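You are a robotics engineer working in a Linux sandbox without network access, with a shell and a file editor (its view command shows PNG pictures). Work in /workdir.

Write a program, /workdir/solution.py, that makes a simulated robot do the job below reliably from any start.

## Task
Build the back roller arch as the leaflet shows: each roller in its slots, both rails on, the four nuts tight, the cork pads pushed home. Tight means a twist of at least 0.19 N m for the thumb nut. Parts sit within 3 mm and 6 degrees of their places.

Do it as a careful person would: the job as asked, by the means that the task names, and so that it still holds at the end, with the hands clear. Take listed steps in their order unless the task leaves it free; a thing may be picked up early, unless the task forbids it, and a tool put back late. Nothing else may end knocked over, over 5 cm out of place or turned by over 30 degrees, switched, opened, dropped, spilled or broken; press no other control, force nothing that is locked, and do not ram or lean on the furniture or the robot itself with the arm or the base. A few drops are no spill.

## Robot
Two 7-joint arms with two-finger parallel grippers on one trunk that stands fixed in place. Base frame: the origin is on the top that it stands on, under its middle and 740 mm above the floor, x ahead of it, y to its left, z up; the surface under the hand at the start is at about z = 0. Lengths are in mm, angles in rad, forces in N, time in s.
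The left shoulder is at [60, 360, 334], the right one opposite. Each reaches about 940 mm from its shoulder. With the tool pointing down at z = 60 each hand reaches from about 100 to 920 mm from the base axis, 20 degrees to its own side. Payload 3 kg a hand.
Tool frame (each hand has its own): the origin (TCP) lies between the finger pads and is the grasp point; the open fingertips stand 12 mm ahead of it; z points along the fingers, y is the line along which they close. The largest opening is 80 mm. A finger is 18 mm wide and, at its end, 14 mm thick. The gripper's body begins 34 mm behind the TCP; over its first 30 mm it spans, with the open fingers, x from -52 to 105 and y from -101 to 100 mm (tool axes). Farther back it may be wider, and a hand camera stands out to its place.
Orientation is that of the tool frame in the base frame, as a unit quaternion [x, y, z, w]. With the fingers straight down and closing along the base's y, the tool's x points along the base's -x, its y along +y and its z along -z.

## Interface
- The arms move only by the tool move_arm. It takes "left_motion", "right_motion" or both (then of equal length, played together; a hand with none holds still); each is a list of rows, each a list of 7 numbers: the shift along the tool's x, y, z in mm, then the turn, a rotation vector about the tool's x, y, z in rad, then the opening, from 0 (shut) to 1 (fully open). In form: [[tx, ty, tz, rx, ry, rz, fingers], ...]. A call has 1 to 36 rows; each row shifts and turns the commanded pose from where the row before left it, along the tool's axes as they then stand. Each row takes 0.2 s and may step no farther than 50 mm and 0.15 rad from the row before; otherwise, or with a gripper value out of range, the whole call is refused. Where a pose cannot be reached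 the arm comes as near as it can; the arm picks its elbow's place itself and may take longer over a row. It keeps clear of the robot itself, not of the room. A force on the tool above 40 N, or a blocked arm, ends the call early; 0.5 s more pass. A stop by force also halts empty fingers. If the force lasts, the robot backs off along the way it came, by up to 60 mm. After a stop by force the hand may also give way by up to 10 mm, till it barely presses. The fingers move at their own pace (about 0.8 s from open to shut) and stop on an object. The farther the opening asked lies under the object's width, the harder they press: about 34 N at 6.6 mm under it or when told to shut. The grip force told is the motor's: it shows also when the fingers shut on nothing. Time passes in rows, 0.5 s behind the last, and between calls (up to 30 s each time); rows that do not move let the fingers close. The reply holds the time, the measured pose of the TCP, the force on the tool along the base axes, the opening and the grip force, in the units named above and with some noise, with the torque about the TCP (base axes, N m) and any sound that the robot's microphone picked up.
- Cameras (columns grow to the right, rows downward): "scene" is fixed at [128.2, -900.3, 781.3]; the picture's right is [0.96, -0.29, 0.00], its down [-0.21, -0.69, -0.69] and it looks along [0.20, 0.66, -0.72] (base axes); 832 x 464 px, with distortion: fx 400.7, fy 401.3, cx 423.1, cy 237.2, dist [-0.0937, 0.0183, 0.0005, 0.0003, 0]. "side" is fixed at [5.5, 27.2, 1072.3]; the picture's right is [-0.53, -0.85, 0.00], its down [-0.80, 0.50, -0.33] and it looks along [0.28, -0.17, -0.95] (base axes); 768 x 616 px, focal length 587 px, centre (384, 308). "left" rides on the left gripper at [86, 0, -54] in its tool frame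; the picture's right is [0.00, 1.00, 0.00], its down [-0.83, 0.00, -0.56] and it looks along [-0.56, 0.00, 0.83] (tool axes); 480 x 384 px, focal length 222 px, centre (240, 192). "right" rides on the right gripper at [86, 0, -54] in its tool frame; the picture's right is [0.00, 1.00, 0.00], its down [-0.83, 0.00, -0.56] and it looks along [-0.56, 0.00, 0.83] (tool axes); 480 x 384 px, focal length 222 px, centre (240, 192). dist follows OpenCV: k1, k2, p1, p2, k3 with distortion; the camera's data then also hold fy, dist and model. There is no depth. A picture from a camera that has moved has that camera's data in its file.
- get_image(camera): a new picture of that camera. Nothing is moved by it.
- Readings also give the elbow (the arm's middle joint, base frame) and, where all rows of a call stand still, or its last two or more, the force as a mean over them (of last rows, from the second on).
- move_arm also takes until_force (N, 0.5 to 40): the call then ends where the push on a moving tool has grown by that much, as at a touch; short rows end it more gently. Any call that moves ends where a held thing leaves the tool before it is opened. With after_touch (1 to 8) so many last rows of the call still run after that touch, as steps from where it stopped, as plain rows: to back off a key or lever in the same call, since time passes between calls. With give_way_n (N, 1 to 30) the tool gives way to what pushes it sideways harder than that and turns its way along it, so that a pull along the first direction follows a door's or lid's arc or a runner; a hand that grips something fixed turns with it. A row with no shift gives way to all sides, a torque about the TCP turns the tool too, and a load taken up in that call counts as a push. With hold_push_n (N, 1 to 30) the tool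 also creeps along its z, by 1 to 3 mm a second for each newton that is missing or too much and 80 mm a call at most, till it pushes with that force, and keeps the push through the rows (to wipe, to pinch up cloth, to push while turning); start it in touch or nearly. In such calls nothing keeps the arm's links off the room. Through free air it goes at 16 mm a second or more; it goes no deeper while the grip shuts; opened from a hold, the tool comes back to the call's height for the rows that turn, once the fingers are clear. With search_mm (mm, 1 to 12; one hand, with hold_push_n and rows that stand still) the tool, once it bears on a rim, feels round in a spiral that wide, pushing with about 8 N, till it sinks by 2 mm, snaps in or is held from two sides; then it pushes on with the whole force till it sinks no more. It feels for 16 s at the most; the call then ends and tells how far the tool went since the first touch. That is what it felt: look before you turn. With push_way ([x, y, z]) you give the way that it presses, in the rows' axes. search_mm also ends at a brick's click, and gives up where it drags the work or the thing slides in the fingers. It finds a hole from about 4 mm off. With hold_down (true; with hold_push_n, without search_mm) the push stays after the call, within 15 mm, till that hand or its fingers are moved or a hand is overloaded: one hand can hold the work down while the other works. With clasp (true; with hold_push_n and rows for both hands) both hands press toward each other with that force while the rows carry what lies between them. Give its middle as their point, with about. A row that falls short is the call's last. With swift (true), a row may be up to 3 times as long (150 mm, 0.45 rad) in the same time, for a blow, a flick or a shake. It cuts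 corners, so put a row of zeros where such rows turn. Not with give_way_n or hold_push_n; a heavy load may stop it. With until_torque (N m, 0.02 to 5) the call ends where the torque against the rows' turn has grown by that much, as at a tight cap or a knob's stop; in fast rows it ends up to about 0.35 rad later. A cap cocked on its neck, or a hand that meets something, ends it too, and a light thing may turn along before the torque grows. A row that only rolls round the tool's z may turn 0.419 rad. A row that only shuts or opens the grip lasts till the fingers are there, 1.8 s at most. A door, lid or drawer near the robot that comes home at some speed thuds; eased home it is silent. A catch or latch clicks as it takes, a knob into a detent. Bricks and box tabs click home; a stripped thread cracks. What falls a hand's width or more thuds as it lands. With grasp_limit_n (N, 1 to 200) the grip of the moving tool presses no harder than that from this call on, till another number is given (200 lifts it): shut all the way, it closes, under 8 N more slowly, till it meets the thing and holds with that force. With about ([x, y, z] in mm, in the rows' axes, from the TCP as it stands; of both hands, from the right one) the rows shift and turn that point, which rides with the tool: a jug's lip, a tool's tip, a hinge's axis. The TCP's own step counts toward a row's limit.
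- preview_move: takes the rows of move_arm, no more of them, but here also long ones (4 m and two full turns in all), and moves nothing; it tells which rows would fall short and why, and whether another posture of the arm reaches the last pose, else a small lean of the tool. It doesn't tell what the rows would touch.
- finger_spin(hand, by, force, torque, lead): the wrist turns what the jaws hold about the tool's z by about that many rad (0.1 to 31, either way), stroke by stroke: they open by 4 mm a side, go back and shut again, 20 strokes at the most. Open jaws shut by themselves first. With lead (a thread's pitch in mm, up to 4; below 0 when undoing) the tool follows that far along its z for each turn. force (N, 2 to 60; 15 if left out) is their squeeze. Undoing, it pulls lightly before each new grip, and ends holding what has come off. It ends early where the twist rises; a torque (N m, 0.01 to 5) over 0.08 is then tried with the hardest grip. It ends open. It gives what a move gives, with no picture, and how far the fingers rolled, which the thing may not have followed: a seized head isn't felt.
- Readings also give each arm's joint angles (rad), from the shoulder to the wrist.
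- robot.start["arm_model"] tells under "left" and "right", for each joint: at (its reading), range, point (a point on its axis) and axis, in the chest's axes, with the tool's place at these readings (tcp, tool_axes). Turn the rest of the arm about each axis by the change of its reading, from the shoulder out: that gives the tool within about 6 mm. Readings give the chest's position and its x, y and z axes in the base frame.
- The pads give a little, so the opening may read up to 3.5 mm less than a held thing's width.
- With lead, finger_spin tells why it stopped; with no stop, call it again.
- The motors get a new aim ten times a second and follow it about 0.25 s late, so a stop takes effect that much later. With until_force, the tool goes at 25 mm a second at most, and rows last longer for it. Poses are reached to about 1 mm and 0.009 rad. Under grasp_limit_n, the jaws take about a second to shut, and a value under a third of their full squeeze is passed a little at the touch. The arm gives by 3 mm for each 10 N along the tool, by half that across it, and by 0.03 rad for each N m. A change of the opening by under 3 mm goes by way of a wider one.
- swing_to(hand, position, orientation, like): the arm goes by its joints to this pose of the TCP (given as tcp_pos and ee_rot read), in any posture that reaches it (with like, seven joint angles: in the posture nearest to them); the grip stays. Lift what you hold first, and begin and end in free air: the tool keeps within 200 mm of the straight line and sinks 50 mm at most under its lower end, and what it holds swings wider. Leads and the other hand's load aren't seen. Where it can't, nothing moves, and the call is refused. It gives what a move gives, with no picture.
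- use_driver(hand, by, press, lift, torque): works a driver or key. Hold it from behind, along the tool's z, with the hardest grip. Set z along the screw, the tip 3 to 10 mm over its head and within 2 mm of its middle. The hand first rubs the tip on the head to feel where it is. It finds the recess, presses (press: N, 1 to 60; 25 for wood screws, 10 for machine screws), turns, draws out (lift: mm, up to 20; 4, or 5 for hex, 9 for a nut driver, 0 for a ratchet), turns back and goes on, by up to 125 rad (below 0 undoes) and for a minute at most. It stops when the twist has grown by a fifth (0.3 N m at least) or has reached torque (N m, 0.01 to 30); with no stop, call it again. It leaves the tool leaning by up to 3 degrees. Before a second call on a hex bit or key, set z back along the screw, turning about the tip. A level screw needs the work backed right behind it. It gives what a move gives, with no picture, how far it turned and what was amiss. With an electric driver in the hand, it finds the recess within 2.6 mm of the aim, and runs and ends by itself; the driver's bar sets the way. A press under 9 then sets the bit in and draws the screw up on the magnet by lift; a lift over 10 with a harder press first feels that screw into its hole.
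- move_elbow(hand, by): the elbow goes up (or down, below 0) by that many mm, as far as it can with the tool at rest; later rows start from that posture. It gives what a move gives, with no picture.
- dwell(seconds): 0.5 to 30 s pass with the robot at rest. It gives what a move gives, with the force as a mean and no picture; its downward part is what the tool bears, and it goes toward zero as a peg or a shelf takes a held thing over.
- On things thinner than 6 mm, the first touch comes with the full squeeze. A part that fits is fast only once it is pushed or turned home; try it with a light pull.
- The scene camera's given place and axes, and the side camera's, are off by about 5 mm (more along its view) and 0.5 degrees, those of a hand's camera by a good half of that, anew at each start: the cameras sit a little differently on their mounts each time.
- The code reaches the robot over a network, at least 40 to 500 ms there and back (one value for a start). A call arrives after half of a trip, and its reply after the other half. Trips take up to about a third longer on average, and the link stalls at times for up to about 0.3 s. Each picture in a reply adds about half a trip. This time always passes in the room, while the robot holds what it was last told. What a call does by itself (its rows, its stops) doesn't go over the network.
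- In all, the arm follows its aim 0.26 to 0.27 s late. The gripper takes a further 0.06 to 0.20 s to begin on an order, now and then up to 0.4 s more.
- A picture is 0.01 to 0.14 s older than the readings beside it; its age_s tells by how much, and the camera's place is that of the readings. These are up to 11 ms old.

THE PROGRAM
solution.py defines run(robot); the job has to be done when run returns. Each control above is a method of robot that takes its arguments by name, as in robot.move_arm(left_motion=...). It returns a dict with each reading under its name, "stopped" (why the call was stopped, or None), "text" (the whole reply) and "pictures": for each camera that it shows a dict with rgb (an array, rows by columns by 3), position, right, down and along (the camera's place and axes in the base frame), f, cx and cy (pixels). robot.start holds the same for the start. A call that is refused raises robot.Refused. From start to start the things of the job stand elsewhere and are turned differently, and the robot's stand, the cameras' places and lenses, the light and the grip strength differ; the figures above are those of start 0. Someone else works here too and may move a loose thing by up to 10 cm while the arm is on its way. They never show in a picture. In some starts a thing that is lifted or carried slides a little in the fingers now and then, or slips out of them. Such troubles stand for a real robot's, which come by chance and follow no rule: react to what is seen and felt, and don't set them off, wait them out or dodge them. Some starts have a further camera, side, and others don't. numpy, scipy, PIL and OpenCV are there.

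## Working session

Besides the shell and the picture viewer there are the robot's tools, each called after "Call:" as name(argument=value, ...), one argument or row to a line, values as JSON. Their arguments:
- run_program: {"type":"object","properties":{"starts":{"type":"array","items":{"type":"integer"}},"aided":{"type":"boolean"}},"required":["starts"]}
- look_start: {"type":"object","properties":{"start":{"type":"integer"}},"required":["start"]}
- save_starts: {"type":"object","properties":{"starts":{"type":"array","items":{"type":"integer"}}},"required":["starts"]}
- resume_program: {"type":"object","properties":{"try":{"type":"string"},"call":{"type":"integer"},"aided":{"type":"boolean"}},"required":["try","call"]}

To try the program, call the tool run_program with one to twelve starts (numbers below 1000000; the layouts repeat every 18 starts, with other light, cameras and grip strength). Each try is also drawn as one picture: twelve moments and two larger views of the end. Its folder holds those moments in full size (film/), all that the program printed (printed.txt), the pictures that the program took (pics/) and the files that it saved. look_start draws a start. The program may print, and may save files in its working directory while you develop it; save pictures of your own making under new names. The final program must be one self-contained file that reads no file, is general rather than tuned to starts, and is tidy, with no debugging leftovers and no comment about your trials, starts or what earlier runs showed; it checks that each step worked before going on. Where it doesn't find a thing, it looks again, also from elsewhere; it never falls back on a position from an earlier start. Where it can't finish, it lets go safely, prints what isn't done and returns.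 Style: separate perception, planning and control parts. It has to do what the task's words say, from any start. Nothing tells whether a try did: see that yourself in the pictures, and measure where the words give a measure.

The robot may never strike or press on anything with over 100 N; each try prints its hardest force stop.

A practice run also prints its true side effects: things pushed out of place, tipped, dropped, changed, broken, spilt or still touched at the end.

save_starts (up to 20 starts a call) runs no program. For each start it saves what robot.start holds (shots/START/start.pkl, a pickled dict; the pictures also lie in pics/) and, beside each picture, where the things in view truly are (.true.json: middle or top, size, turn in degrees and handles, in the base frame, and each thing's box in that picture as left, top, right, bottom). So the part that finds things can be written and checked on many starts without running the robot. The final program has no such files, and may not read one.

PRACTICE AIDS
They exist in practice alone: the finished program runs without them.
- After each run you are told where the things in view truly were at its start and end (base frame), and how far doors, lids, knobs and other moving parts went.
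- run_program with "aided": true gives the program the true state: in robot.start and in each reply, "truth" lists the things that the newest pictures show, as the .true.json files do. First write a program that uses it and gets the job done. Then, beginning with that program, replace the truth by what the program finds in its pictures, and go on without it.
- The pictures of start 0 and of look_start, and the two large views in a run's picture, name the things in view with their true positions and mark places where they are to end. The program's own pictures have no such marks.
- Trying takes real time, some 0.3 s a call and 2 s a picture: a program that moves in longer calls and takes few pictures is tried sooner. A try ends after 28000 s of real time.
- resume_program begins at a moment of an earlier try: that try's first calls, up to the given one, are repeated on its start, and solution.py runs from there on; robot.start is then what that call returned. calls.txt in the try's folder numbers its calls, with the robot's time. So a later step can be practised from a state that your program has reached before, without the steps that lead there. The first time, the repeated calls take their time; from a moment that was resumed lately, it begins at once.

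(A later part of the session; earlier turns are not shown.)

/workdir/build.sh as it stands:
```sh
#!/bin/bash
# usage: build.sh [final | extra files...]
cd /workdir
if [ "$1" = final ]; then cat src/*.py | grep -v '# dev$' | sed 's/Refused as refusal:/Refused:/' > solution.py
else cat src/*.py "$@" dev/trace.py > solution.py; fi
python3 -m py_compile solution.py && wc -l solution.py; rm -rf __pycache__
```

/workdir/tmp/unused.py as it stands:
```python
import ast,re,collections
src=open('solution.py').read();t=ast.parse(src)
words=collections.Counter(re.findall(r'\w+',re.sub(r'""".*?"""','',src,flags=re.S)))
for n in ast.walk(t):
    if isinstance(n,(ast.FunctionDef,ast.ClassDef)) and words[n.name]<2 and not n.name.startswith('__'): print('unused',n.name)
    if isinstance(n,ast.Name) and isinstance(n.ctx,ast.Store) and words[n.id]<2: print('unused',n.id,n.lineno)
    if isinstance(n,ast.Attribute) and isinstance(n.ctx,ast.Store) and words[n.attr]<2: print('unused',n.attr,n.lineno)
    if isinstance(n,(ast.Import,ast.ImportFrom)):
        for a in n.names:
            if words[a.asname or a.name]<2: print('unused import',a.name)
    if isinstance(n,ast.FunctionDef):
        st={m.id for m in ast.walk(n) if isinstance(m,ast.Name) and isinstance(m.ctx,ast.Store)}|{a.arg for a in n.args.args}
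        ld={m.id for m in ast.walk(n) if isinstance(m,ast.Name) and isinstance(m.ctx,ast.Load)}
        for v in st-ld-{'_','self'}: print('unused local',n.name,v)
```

Call:
run_program(
  starts=[261,262,263,264,265,266,267,268,269,270,271,272],
)

```text
start 261: the program ran to its end; ended at 1531 s after 750 calls; force stops 1, the hardest at 40 N; side effects: none; picture: runs/046_start261/film.png
truly, at the start (base frame, mm): arch frame middle [364.0, -160.0, 37.0], turned -90.0 degrees; smooth roller middle [295.0, 120.0, 24.0], turned -90.0 degrees; ridged roller middle [293.0, 237.0, 18.0], turned -100.0 degrees; ball roller middle [298.0, -407.0, 24.0], turned -92.0 degrees; ridged roller middle [296.0, -462.0, 24.0], turned -92.0 degrees; ball roller middle [295.0, 64.0, 24.0], turned -90.0 degrees; ridged roller middle [248.0, -684.0, 18.0], turned 36.0 degrees; smooth roller middle [294.0, -518.0, 24.0], turned -92.0 degrees; curved rail middle [184.0, -245.0, 26.0], turned -90.0 degrees; cork pad middle [523.0, 75.0, 14.0], turned -88.0 degrees; curved rail middle [473.0, -180.0, 26.0], turned -89.0 degrees; cork pad middle [609.0, 166.0, 14.0], turned -106.0 degrees; thumb nut middle [419.0, -434.0, 8.0], turned -154.0 degrees; thumb nut middle [587.0, -448.0, 8.0], turned 112.0 degrees; thumb nut middle [497.0, -581.0, 8.0], turned 15.0 degrees; thumb nut middle [408.0, -519.0, 8.0], turned 71.0 degrees
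truly, at the end (base frame, mm): arch frame middle [363.0, -160.0, 37.0], turned -90.0 degrees; smooth roller middle [365.0, -40.0, 37.0], turned -91.0 degrees; ridged roller middle [364.0, -80.0, 54.0], turned -90.0 degrees; ball roller middle [364.0, -200.0, 64.0], turned -90.0 degrees; ridged roller middle [364.0, -160.0, 68.0], turned 90.0 degrees; ball roller middle [364.0, -121.0, 64.0], turned -90.0 degrees; ridged roller middle [363.0, -240.0, 54.0], turned 90.0 degrees; smooth roller middle [363.0, -280.0, 37.0], turned -90.0 degrees; curved rail middle [429.0, -160.0, 56.0], turned -90.0 degrees; cork pad middle [362.0, -327.0, 40.0], turned 89.0 degrees; curved rail middle [298.0, -159.0, 56.0], turned -90.0 degrees; cork pad middle [364.0, 7.0, 40.0], turned 90.0 degrees; thumb nut middle [428.0, -326.0, 44.0], turned 94.0 degrees; thumb nut middle [296.0, -326.0, 44.0], turned 168.0 degrees; thumb nut middle [299.0, 6.0, 44.0], turned 21.0 degrees; thumb nut middle [430.0, 6.0, 44.0], turned 124.0 degrees
Setback: something has been moved.
The arch is built.

start 262: the program ran to its end; ended at 1400 s after 848 calls; force stops 0; side effects: none; picture: runs/046_start262/film.png
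truly, at the start (base frame, mm): arch frame middle [328.0, -157.0, 37.0], turned -90.0 degrees; smooth roller middle [303.0, 130.0, 24.0], turned -92.0 degrees; ridged roller middle [330.0, 284.0, 18.0], turned -93.0 degrees; ball roller middle [310.0, -429.0, 24.0], turned -88.0 degrees; ridged roller middle [312.0, -485.0, 24.0], turned -88.0 degrees; ball roller middle [145.0, 26.0, 17.0], turned 177.0 degrees; ridged roller middle [317.0, -597.0, 24.0], turned -88.0 degrees; smooth roller middle [437.0, -679.0, 18.0], turned 83.0 degrees; curved rail middle [220.0, -180.0, 26.0], turned -89.0 degrees; cork pad middle [426.0, 162.0, 14.0], turned -175.0 degrees; curved rail middle [473.0, -182.0, 26.0], turned -90.0 degrees; cork pad middle [551.0, 100.0, 14.0], turned 85.0 degrees; thumb nut middle [617.0, -449.0, 8.0], turned -165.0 degrees; thumb nut middle [84.0, -475.0, 8.0], turned -131.0 degrees; thumb nut middle [418.0, -376.0, 8.0], turned -176.0 degrees; thumb nut middle [461.0, -468.0, 8.0], turned 25.0 degrees
truly, at the end (base frame, mm): arch frame middle [328.0, -157.0, 37.0], turned -90.0 degrees; smooth roller middle [328.0, -277.0, 37.0], turned 90.0 degrees; ridged roller middle [328.0, -77.0, 54.0], turned 90.0 degrees; ball roller middle [329.0, -116.0, 64.0], turned 90.0 degrees; ridged roller middle [327.0, -237.0, 54.0], turned -90.0 degrees; ball roller middle [327.0, -198.0, 64.0], turned -90.0 degrees; ridged roller middle [327.0, -157.0, 68.0], turned 90.0 degrees; smooth roller middle [327.0, -37.0, 37.0], turned -90.0 degrees; curved rail middle [394.0, -157.0, 56.0], turned 90.0 degrees; cork pad middle [328.0, -324.0, 40.0], turned 90.0 degrees; curved rail middle [262.0, -158.0, 56.0], turned -90.0 degrees; cork pad middle [328.0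, 10.0, 40.0], turned -90.0 degrees; thumb nut middle [262.0, 9.0, 44.0], turned -52.0 degrees; thumb nut middle [261.0, -323.0, 44.0], turned -155.0 degrees; thumb nut middle [394.0, 9.0, 44.0], turned 88.0 degrees; thumb nut middle [393.0, -323.0, 44.0], turned 91.0 degrees
The arch is built.

start 263: the program ran to its end; ended at 2043 s after 992 calls; force stops 0; side effects: none; picture: runs/046_start263/film.png
truly, at the start (base frame, mm): arch frame middle [356.0, -357.0, 37.0], turned -90.0 degrees; smooth roller middle [326.0, -71.0, 24.0], turned -90.0 degrees; ridged roller middle [326.0, -15.0, 24.0], turned -90.0 degrees; ball roller middle [224.0, -614.0, 24.0], turned -88.0 degrees; ridged roller middle [225.0, -669.0, 24.0], turned -88.0 degrees; ball roller middle [326.0, -128.0, 24.0], turned -90.0 degrees; ridged roller middle [301.0, -885.0, 18.0], turned -77.0 degrees; smooth roller middle [461.0, -736.0, 18.0], turned 2.0 degrees; curved rail middle [189.0, -342.0, 26.0], turned -85.0 degrees; cork pad middle [356.0, 67.0, 14.0], turned -138.0 degrees; curved rail middle [458.0, -430.0, 26.0], turned -90.0 degrees; cork pad middle [517.0, -81.0, 14.0], turned -116.0 degrees; thumb nut middle [388.0, -615.0, 8.0], turned -157.0 degrees; thumb nut middle [405.0, -667.0, 8.0], turned -37.0 degrees; thumb nut middle [163.0, -563.0, 8.0], turned 179.0 degrees; thumb nut middle [617.0, -639.0, 8.0], turned 97.0 degrees
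truly, at the end (base frame, mm): arch frame middle [356.0, -357.0, 37.0], turned -90.0 degrees; smooth roller middle [356.0, -238.0, 37.0], turned -90.0 degrees; ridged roller middle [356.0, -357.0, 68.0], turned 90.0 degrees; ball roller middle [356.0, -397.0, 64.0], turned -90.0 degrees; ridged roller middle [355.0, -437.0, 54.0], turned -90.0 degrees; ball roller middle [356.0, -318.0, 64.0], turned -90.0 degrees; ridged roller middle [356.0, -277.0, 54.0], turned -90.0 degrees; smooth roller middle [355.0, -477.0, 37.0], turned -90.0 degrees; curved rail middle [422.0, -357.0, 56.0], turned -90.0 degrees; cork pad middle [355.0, -524.0, 40.0], turned 90.0 degrees; curved rail middle [289.0, -356.0, 56.0], turned -90.0 degrees; cork pad middle [356.0, -190.0, 40.0], turned 89.0 degrees; thumb nut middle [422.0, -191.0, 44.0], turned 152.0 degrees; thumb nut middle [421.0, -523.0, 44.0], turned -148.0 degrees; thumb nut middle [289.0, -523.0, 44.0], turned 32.0 degrees; thumb nut middle [290.0, -191.0, 44.0], turned -51.0 degrees
Setback: a thumb nut slipped out of the fingers.
Setback: a thumb nut slipped out of the fingers.
The arch is built.

start 264: the program ran to its end; ended at 1453 s after 822 calls; force stops 0; side effects: none; picture: runs/046_start264/film.png
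truly, at the start (base frame, mm): arch frame middle [357.0, -171.0, 37.0], turned -89.0 degrees; smooth roller middle [242.0, 152.0, 24.0], turned -52.0 degrees; ridged roller middle [510.0, 238.0, 18.0], turned 88.0 degrees; ball roller middle [295.0, -401.0, 24.0], turned -90.0 degrees; ridged roller middle [294.0, -456.0, 24.0], turned -90.0 degrees; ball roller middle [276.0, 108.0, 24.0], turned -52.0 degrees; ridged roller middle [194.0, -647.0, 18.0], turned 81.0 degrees; smooth roller middle [294.0, -512.0, 24.0], turned -90.0 degrees; curved rail middle [238.0, -169.0, 26.0], turned -87.0 degrees; cork pad middle [142.0, -138.0, 14.0], turned 177.0 degrees; curved rail middle [484.0, -188.0, 26.0], turned -89.0 degrees; cork pad middle [563.0, 149.0, 14.0], turned 16.0 degrees; thumb nut middle [473.0, -433.0, 8.0], turned -20.0 degrees; thumb nut middle [585.0, -439.0, 8.0], turned -89.0 degrees; thumb nut middle [409.0, -522.0, 8.0], turned 145.0 degrees; thumb nut middle [463.0, -519.0, 8.0], turned -100.0 degrees
truly, at the end (base frame, mm): arch frame middle [356.0, -171.0, 37.0], turned -89.0 degrees; smooth roller middle [354.0, -51.0, 37.0], turned 91.0 degrees; ridged roller middle [355.0, -91.0, 54.0], turned 91.0 degrees; ball roller middle [356.0, -211.0, 64.0], turned -89.0 degrees; ridged roller middle [356.0, -171.0, 68.0], turned 91.0 degrees; ball roller middle [356.0, -132.0, 64.0], turned -89.0 degrees; ridged roller middle [357.0, -251.0, 54.0], turned 91.0 degrees; smooth roller middle [358.0, -291.0, 37.0], turned -89.0 degrees; curved rail middle [290.0, -172.0, 56.0], turned -89.0 degrees; cork pad middle [358.0, -338.0, 40.0], turned -89.0 degrees; curved rail middle [422.0, -170.0, 56.0], turned 91.0 degrees; cork pad middle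 [354.0, -4.0, 40.0], turned -89.0 degrees; thumb nut middle [288.0, -6.0, 44.0], turned 87.0 degrees; thumb nut middle [292.0, -338.0, 44.0], turned 101.0 degrees; thumb nut middle [424.0, -336.0, 44.0], turned 38.0 degrees; thumb nut middle [420.0, -4.0, 44.0], turned -47.0 degrees
Setback: a rail would not go onto its seat.
Setback: a thumb nut slipped out of the fingers.
The arch is built.

start 265: the program ran to its end; ended at 1512 s after 846 calls; force stops 0; side effects: none; picture: runs/046_start265/film.png
truly, at the start (base frame, mm): arch frame middle [325.0, -108.0, 37.0], turned -91.0 degrees; smooth roller middle [295.0, 170.0, 24.0], turned -90.0 degrees; ridged roller middle [287.0, 299.0, 18.0], turned -61.0 degrees; ball roller middle [268.0, -361.0, 24.0], turned -88.0 degrees; ridged roller middle [270.0, -416.0, 24.0], turned -88.0 degrees; ball roller middle [295.0, 114.0, 24.0], turned -90.0 degrees; ridged roller middle [356.0, -627.0, 18.0], turned 121.0 degrees; smooth roller middle [272.0, -472.0, 24.0], turned -88.0 degrees; curved rail middle [148.0, -31.0, 26.0], turned -97.0 degrees; cork pad middle [511.0, 125.0, 14.0], turned -85.0 degrees; curved rail middle [451.0, -153.0, 26.0], turned -91.0 degrees; cork pad middle [641.0, 175.0, 14.0], turned 81.0 degrees; thumb nut middle [421.0, -513.0, 8.0], turned 176.0 degrees; thumb nut middle [575.0, -506.0, 8.0], turned -87.0 degrees; thumb nut middle [403.0, -410.0, 8.0], turned 74.0 degrees; thumb nut middle [396.0, -355.0, 8.0], turned -178.0 degrees
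truly, at the end (base frame, mm): arch frame middle [325.0, -107.0, 37.0], turned -91.0 degrees; smooth roller middle [326.0, 13.0, 37.0], turned -91.0 degrees; ridged roller middle [326.0, -27.0, 54.0], turned -90.0 degrees; ball roller middle [325.0, -67.0, 64.0], turned -90.0 degrees; ridged roller middle [325.0, -107.0, 68.0], turned 89.0 degrees; ball roller middle [324.0, -146.0, 64.0], turned 89.0 degrees; ridged roller middle [324.0, -186.0, 54.0], turned 89.0 degrees; smooth roller middle [324.0, -226.0, 37.0], turned 89.0 degrees; curved rail middle [391.0, -107.0, 56.0], turned -91.0 degrees; cork pad middle [327.0, 60.0, 40.0], turned -91.0 degrees; curved rail middle [259.0, -106.0, 56.0], turned -91.0 degrees; cork pad middle [323.0, -274.0, 40.0], turned -91.0 degrees; thumb nut middle [257.0, -272.0, 44.0], turned 73.0 degrees; thumb nut middle [389.0, -273.0, 44.0], turned 166.0 degrees; thumb nut middle [261.0, 60.0, 44.0], turned -36.0 degrees; thumb nut middle [393.0, 58.0, 44.0], turned 123.0 degrees
Setback: an arm found no way.
The arch is built.

start 266: the program ran to its end; ended at 1348 s after 799 calls; force stops 1, the hardest at 40 N; side effects: none; picture: runs/046_start266/film.png
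truly, at the start (base frame, mm): arch frame middle [310.0, -180.0, 37.0], turned -79.0 degrees; smooth roller middle [401.0, 253.0, 18.0], turned -95.0 degrees; ridged roller middle [141.0, 153.0, 18.0], turned -17.0 degrees; ball roller middle [290.0, -420.0, 24.0], turned -90.0 degrees; ridged roller middle [290.0, -476.0, 24.0], turned -90.0 degrees; ball roller middle [295.0, 64.0, 24.0], turned -90.0 degrees; ridged roller middle [359.0, -657.0, 18.0], turned -113.0 degrees; smooth roller middle [291.0, -532.0, 24.0], turned -90.0 degrees; curved rail middle [140.0, -137.0, 26.0], turned -85.0 degrees; cork pad middle [462.0, 132.0, 14.0], turned -2.0 degrees; curved rail middle [451.0, -146.0, 26.0], turned -88.0 degrees; cork pad middle [568.0, 139.0, 14.0], turned -160.0 degrees; thumb nut middle [447.0, -565.0, 8.0], turned 138.0 degrees; thumb nut middle [402.0, -466.0, 8.0], turned -52.0 degrees; thumb nut middle [462.0, -434.0, 8.0], turned 163.0 degrees; thumb nut middle [494.0, -495.0, 8.0], turned -79.0 degrees
truly, at the end (base frame, mm): arch frame middle [309.0, -181.0, 37.0], turned -79.0 degrees; smooth roller middle [331.0, -298.0, 37.0], turned 101.0 degrees; ridged roller middle [310.0, -180.0, 68.0], turned -79.0 degrees; ball roller middle [317.0, -220.0, 64.0], turned -79.0 degrees; ridged roller middle [324.0, -259.0, 54.0], turned -79.0 degrees; ball roller middle [302.0, -141.0, 64.0], turned 101.0 degrees; ridged roller middle [294.0, -102.0, 54.0], turned -79.0 degrees; smooth roller middle [287.0, -63.0, 37.0], turned 101.0 degrees; curved rail middle [244.0, -194.0, 56.0], turned -79.0 degrees; cork pad middle [341.0, -344.0, 40.0], turned 101.0 degrees; curved rail middle [375.0, -169.0, 56.0], turned -79.0 degrees; cork pad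 middle [278.0, -17.0, 40.0], turned 100.0 degrees; thumb nut middle [276.0, -356.0, 44.0], turned 20.0 degrees; thumb nut middle [405.0, -331.0, 44.0], turned -126.0 degrees; thumb nut middle [343.0, -5.0, 44.0], turned -135.0 degrees; thumb nut middle [213.0, -30.0, 44.0], turned -32.0 degrees
Setback: a smooth roller would not go onto its seat.
Setback: the frame or the part in the fingers has shifted.
Setback: a thumb nut slipped out of the fingers.
Setback: a thumb nut could not be gripped.
The arch is built.

start 267: the program ran to its end; ended at 1587 s after 832 calls; force stops 0; side effects: none; picture: runs/046_start267/film.png
truly, at the start (base frame, mm): arch frame middle [348.0, -285.0, 37.0], turned -89.0 degrees; smooth roller middle [243.0, 19.0, 24.0], turned -95.0 degrees; ridged roller middle [259.0, 133.0, 18.0], turned -179.0 degrees; ball roller middle [295.0, -521.0, 24.0], turned -90.0 degrees; ridged roller middle [295.0, -577.0, 24.0], turned -90.0 degrees; ball roller middle [238.0, -37.0, 24.0], turned -95.0 degrees; ridged roller middle [212.0, -790.0, 18.0], turned 133.0 degrees; smooth roller middle [295.0, -633.0, 24.0], turned -90.0 degrees; curved rail middle [191.0, -301.0, 26.0], turned -98.0 degrees; cork pad middle [392.0, -37.0, 14.0], turned -98.0 degrees; curved rail middle [462.0, -294.0, 26.0], turned -88.0 degrees; cork pad middle [514.0, 53.0, 14.0], turned 61.0 degrees; thumb nut middle [482.0, -567.0, 8.0], turned -10.0 degrees; thumb nut middle [413.0, -594.0, 8.0], turned 123.0 degrees; thumb nut middle [424.0, -519.0, 8.0], turned 110.0 degrees; thumb nut middle [541.0, -573.0, 8.0], turned -18.0 degrees
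truly, at the end (base frame, mm): arch frame middle [348.0, -286.0, 37.0], turned -89.0 degrees; smooth roller middle [351.0, -406.0, 37.0], turned 91.0 degrees; ridged roller middle [349.0, -286.0, 68.0], turned -88.0 degrees; ball roller middle [350.0, -327.0, 64.0], turned -89.0 degrees; ridged roller middle [351.0, -366.0, 54.0], turned -89.0 degrees; ball roller middle [348.0, -246.0, 64.0], turned 91.0 degrees; ridged roller middle [347.0, -207.0, 54.0], turned 91.0 degrees; smooth roller middle [345.0, -167.0, 37.0], turned 91.0 degrees; curved rail middle [415.0, -285.0, 56.0], turned 91.0 degrees; cork pad middle [352.0, -454.0, 40.0], turned 91.0 degrees; curved rail middle [283.0, -288.0, 56.0], turned -89.0 degrees; cork pad middle [344.0, -120.0, 40.0], turned -89.0 degrees; thumb nut middle [418.0, -451.0, 44.0], turned 66.0 degrees; thumb nut middle [410.0, -119.0, 44.0], turned -178.0 degrees; thumb nut middle [286.0, -454.0, 44.0], turned 40.0 degrees; thumb nut middle [278.0, -122.0, 44.0], turned -19.0 degrees
Setback: a thumb nut slipped out of the fingers.
The arch is built.

start 268: the program ran to its end; ended at 1858 s after 918 calls; force stops 0; side effects: none; picture: runs/046_start268/film.png
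truly, at the start (base frame, mm): arch frame middle [331.0, -184.0, 37.0], turned -88.0 degrees; smooth roller middle [231.0, 106.0, 24.0], turned -98.0 degrees; ridged roller middle [77.0, -188.0, 18.0], turned 141.0 degrees; ball roller middle [301.0, -410.0, 24.0], turned -89.0 degrees; ridged roller middle [303.0, -466.0, 24.0], turned -89.0 degrees; ball roller middle [224.0, 50.0, 24.0], turned -98.0 degrees; ridged roller middle [212.0, -642.0, 18.0], turned -97.0 degrees; smooth roller middle [304.0, -522.0, 24.0], turned -89.0 degrees; curved rail middle [214.0, -181.0, 26.0], turned -92.0 degrees; cork pad middle [422.0, 86.0, 14.0], turned -110.0 degrees; curved rail middle [454.0, -200.0, 26.0], turned -88.0 degrees; cork pad middle [534.0, 186.0, 14.0], turned 162.0 degrees; thumb nut middle [443.0, -468.0, 8.0], turned -68.0 degrees; thumb nut middle [635.0, -422.0, 8.0], turned 95.0 degrees; thumb nut middle [418.0, -536.0, 8.0], turned 50.0 degrees; thumb nut middle [533.0, -484.0, 8.0], turned -165.0 degrees
truly, at the end (base frame, mm): arch frame middle [331.0, -183.0, 37.0], turned -88.0 degrees; smooth roller middle [328.0, -63.0, 37.0], turned 92.0 degrees; ridged roller middle [328.0, -103.0, 54.0], turned -88.0 degrees; ball roller middle [333.0, -223.0, 64.0], turned -88.0 degrees; ridged roller middle [334.0, -263.0, 54.0], turned -88.0 degrees; ball roller middle [329.0, -143.0, 64.0], turned -88.0 degrees; ridged roller middle [332.0, -182.0, 68.0], turned -88.0 degrees; smooth roller middle [335.0, -302.0, 37.0], turned -88.0 degrees; curved rail middle [266.0, -185.0, 56.0], turned -88.0 degrees; cork pad middle [337.0, -349.0, 40.0], turned 92.0 degrees; curved rail middle [397.0, -180.0, 56.0], turned -88.0 degrees; cork pad middle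 [326.0, -16.0, 40.0], turned -88.0 degrees; thumb nut middle [271.0, -351.0, 44.0], turned 135.0 degrees; thumb nut middle [403.0, -346.0, 44.0], turned 83.0 degrees; thumb nut middle [260.0, -19.0, 44.0], turned 144.0 degrees; thumb nut middle [392.0, -15.0, 44.0], turned -102.0 degrees
Setback: a smooth roller slipped out of the fingers.
Setback: a thumb nut slipped out of the fingers.
Setback: the frame or the part in the fingers has shifted.
The arch is built.

start 269: the program ran to its end; ended at 1372 s after 768 calls; force stops 0; side effects: none; picture: runs/046_start269/film.png
truly, at the start (base frame, mm): arch frame middle [337.0, -180.0, 37.0], turned -85.0 degrees; smooth roller middle [268.0, 126.0, 24.0], turned -83.0 degrees; ridged roller middle [298.0, 243.0, 18.0], turned -56.0 degrees; ball roller middle [276.0, -433.0, 24.0], turned -91.0 degrees; ridged roller middle [275.0, -488.0, 24.0], turned -91.0 degrees; ball roller middle [114.0, -116.0, 17.0], turned 171.0 degrees; ridged roller middle [274.0, -665.0, 18.0], turned 138.0 degrees; smooth roller middle [273.0, -544.0, 24.0], turned -91.0 degrees; curved rail middle [203.0, -210.0, 26.0], turned -90.0 degrees; cork pad middle [424.0, 77.0, 14.0], turned 133.0 degrees; curved rail middle [477.0, -180.0, 26.0], turned -90.0 degrees; cork pad middle [466.0, 179.0, 14.0], turned 66.0 degrees; thumb nut middle [528.0, -463.0, 8.0], turned -158.0 degrees; thumb nut middle [479.0, -462.0, 8.0], turned 165.0 degrees; thumb nut middle [535.0, -524.0, 8.0], turned -22.0 degrees; thumb nut middle [401.0, -474.0, 8.0], turned -122.0 degrees
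truly, at the end (base frame, mm): arch frame middle [337.0, -180.0, 37.0], turned -85.0 degrees; smooth roller middle [327.0, -61.0, 37.0], turned -85.0 degrees; ridged roller middle [343.0, -260.0, 54.0], turned 95.0 degrees; ball roller middle [340.0, -220.0, 65.0], turned 95.0 degrees; ridged roller middle [329.0, -100.0, 54.0], turned -85.0 degrees; ball roller middle [334.0, -139.0, 64.0], turned 95.0 degrees; ridged roller middle [337.0, -180.0, 68.0], turned 95.0 degrees; smooth roller middle [347.0, -299.0, 37.0], turned -85.0 degrees; curved rail middle [403.0, -175.0, 56.0], turned 95.0 degrees; cork pad middle [323.0, -14.0, 40.0], turned -85.0 degrees; curved rail middle [271.0, -186.0, 56.0], turned -85.0 degrees; cork pad middle [351.0, -347.0, 40.0], turned -85.0 degrees; thumb nut middle [257.0, -20.0, 44.0], turned 18.0 degrees; thumb nut middle [389.0, -9.0, 44.0], turned -126.0 degrees; thumb nut middle [285.0, -351.0, 44.0], turned -111.0 degrees; thumb nut middle [416.0, -340.0, 44.0], turned 141.0 degrees
The arch is built.

start 270: the program ran to its end; ended at 2404 s after 1405 calls; force stops 0; side effects: none; picture: runs/046_start270/film.png
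truly, at the start (base frame, mm): arch frame middle [348.0, -170.0, 37.0], turned -88.0 degrees; smooth roller middle [275.0, 159.0, 24.0], turned -90.0 degrees; ridged roller middle [275.0, 215.0, 24.0], turned -90.0 degrees; ball roller middle [275.0, -463.0, 24.0], turned -94.0 degrees; ridged roller middle [272.0, -518.0, 24.0], turned -94.0 degrees; ball roller middle [275.0, 103.0, 24.0], turned -90.0 degrees; ridged roller middle [265.0, -630.0, 24.0], turned -94.0 degrees; smooth roller middle [228.0, -224.0, 18.0], turned 175.0 degrees; curved rail middle [134.0, -98.0, 26.0], turned -91.0 degrees; cork pad middle [347.0, 288.0, 14.0], turned 86.0 degrees; curved rail middle [465.0, -180.0, 26.0], turned -90.0 degrees; cork pad middle [449.0, 217.0, 14.0], turned 26.0 degrees; thumb nut middle [421.0, -448.0, 8.0], turned 95.0 degrees; thumb nut middle [433.0, -521.0, 8.0], turned 73.0 degrees; thumb nut middle [598.0, -417.0, 8.0], turned -152.0 degrees; thumb nut middle [487.0, -432.0, 8.0], turned -139.0 degrees
truly, at the end (base frame, mm): arch frame middle [347.0, -171.0, 37.0], turned -88.0 degrees; smooth roller middle [343.0, -52.0, 37.0], turned -88.0 degrees; ridged roller middle [344.0, -91.0, 54.0], turned -88.0 degrees; ball roller middle [348.0, -211.0, 65.0], turned 92.0 degrees; ridged roller middle [349.0, -251.0, 54.0], turned 92.0 degrees; ball roller middle [346.0, -132.0, 64.0], turned -88.0 degrees; ridged roller middle [346.0, -171.0, 68.0], turned 92.0 degrees; smooth roller middle [350.0, -291.0, 37.0], turned 92.0 degrees; curved rail middle [413.0, -169.0, 56.0], turned -88.0 degrees; cork pad middle [342.0, -5.0, 40.0], turned -88.0 degrees; curved rail middle [281.0, -172.0, 56.0], turned -88.0 degrees; cork pad middle [352.0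, -338.0, 40.0], turned 92.0 degrees; thumb nut middle [417.0, -335.0, 44.0], turned 166.0 degrees; thumb nut middle [286.0, -339.0, 44.0], turned -54.0 degrees; thumb nut middle [276.0, -7.0, 44.0], turned 170.0 degrees; thumb nut middle [408.0, -3.0, 44.0], turned -67.0 degrees
Setback: a thumb nut slipped out of the fingers.
Setback: a thumb nut slipped out of the fingers.
Setback: a thumb nut slipped out of the fingers.
The arch is built.

start 271: the program ran to its end; ended at 1501 s after 930 calls; force stops 0; side effects: none; picture: runs/046_start271/film.png
truly, at the start (base frame, mm): arch frame middle [350.0, -178.0, 37.0], turned -93.0 degrees; smooth roller middle [279.0, 110.0, 24.0], turned -83.0 degrees; ridged roller middle [273.0, 166.0, 24.0], turned -83.0 degrees; ball roller middle [295.0, -421.0, 24.0], turned -90.0 degrees; ridged roller middle [295.0, -477.0, 24.0], turned -90.0 degrees; ball roller middle [590.0, 174.0, 17.0], turned -16.0 degrees; ridged roller middle [295.0, -589.0, 24.0], turned -90.0 degrees; smooth roller middle [290.0, -681.0, 18.0], turned 116.0 degrees; curved rail middle [119.0, -40.0, 26.0], turned 76.0 degrees; cork pad middle [472.0, 126.0, 14.0], turned -116.0 degrees; curved rail middle [478.0, -166.0, 26.0], turned -93.0 degrees; cork pad middle [466.0, 242.0, 14.0], turned -87.0 degrees; thumb nut middle [439.0, -544.0, 8.0], turned -71.0 degrees; thumb nut middle [158.0, -288.0, 8.0], turned -61.0 degrees; thumb nut middle [411.0, -437.0, 8.0], turned -47.0 degrees; thumb nut middle [592.0, -462.0, 8.0], turned 164.0 degrees
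truly, at the end (base frame, mm): arch frame middle [350.0, -178.0, 37.0], turned -93.0 degrees; smooth roller middle [343.0, -299.0, 37.0], turned -93.0 degrees; ridged roller middle [355.0, -99.0, 54.0], turned -93.0 degrees; ball roller middle [347.0, -219.0, 65.0], turned -93.0 degrees; ridged roller middle [345.0, -259.0, 54.0], turned -93.0 degrees; ball roller middle [352.0, -138.0, 64.0], turned 87.0 degrees; ridged roller middle [349.0, -178.0, 68.0], turned 87.0 degrees; smooth roller middle [357.0, -59.0, 37.0], turned -93.0 degrees; curved rail middle [416.0, -182.0, 56.0], turned 87.0 degrees; cork pad middle [358.0, -12.0, 40.0], turned 87.0 degrees; curved rail middle [284.0, -175.0, 56.0], turned -93.0 degrees; cork pad middle [340.0, -345.0, 40.0], turned -93.0 degrees; thumb nut middle [425.0, -16.0, 44.0], turned -19.0 degrees; thumb nut middle [275.0, -341.0, 44.0], turned 138.0 degrees; thumb nut middle [406.0, -348.0, 44.0], turned -150.0 degrees; thumb nut middle [293.0, -9.0, 44.0], turned 122.0 degrees
The arch is built.

start 272: the program ran to its end; ended at 1352 s after 766 calls; force stops 0; side effects: none; picture: runs/046_start272/film.png
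truly, at the start (base frame, mm): arch frame middle [326.0, 21.0, 37.0], turned -92.0 degrees; smooth roller middle [319.0, 313.0, 24.0], turned -91.0 degrees; ridged roller middle [339.0, 454.0, 18.0], turned 125.0 degrees; ball roller middle [273.0, -205.0, 24.0], turned -88.0 degrees; ridged roller middle [276.0, -261.0, 24.0], turned -88.0 degrees; ball roller middle [319.0, 256.0, 24.0], turned -91.0 degrees; ridged roller middle [408.0, -419.0, 18.0], turned 38.0 degrees; smooth roller middle [132.0, 80.0, 18.0], turned -161.0 degrees; curved rail middle [218.0, 20.0, 26.0], turned -90.0 degrees; cork pad middle [512.0, 323.0, 14.0], turned -67.0 degrees; curved rail middle [462.0, 30.0, 26.0], turned -96.0 degrees; cork pad middle [482.0, 420.0, 14.0], turned -64.0 degrees; thumb nut middle [394.0, -269.0, 8.0], turned 128.0 degrees; thumb nut middle [531.0, -332.0, 8.0], turned 150.0 degrees; thumb nut middle [463.0, -209.0, 8.0], turned 51.0 degrees; thumb nut middle [551.0, -252.0, 8.0], turned -22.0 degrees
truly, at the end (base frame, mm): arch frame middle [327.0, 20.0, 37.0], turned -92.0 degrees; smooth roller middle [330.0, 140.0, 37.0], turned -92.0 degrees; ridged roller middle [329.0, 100.0, 54.0], turned -92.0 degrees; ball roller middle [325.0, -20.0, 64.0], turned -92.0 degrees; ridged roller middle [326.0, 21.0, 68.0], turned -92.0 degrees; ball roller middle [328.0, 59.0, 64.0], turned -92.0 degrees; ridged roller middle [325.0, -59.0, 54.0], turned -92.0 degrees; smooth roller middle [323.0, -100.0, 37.0], turned -92.0 degrees; curved rail middle [392.0, 18.0, 56.0], turned 88.0 degrees; cork pad middle [321.0, -147.0, 40.0], turned 88.0 degrees; curved rail middle [260.0, 22.0, 56.0], turned -92.0 degrees; cork pad middle [331.0, 187.0, 40.0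], turned 88.0 degrees; thumb nut middle [266.0, 188.0, 44.0], turned -168.0 degrees; thumb nut middle [398.0, 184.0, 44.0], turned -148.0 degrees; thumb nut middle [387.0, -148.0, 44.0], turned 113.0 degrees; thumb nut middle [255.0, -144.0, 44.0], turned 107.0 degrees
Setback: a thumb nut slipped out of the fingers.
Setback: a thumb nut could not be gripped.
The arch is built.
```

```bash
cd /workdir && ./build.sh final && diff solution.py tmp/final_v4.py && echo same; wc -l solution.py; awk 'length>120' solution.py | head; python3 tmp/unused.py; grep -n -i -E "dev|debug|truth|trial|open\(|pickle|imwrite|save" solution.py | head -30
```

```text
2819 solution.py
same
2819 solution.py
unused run
```

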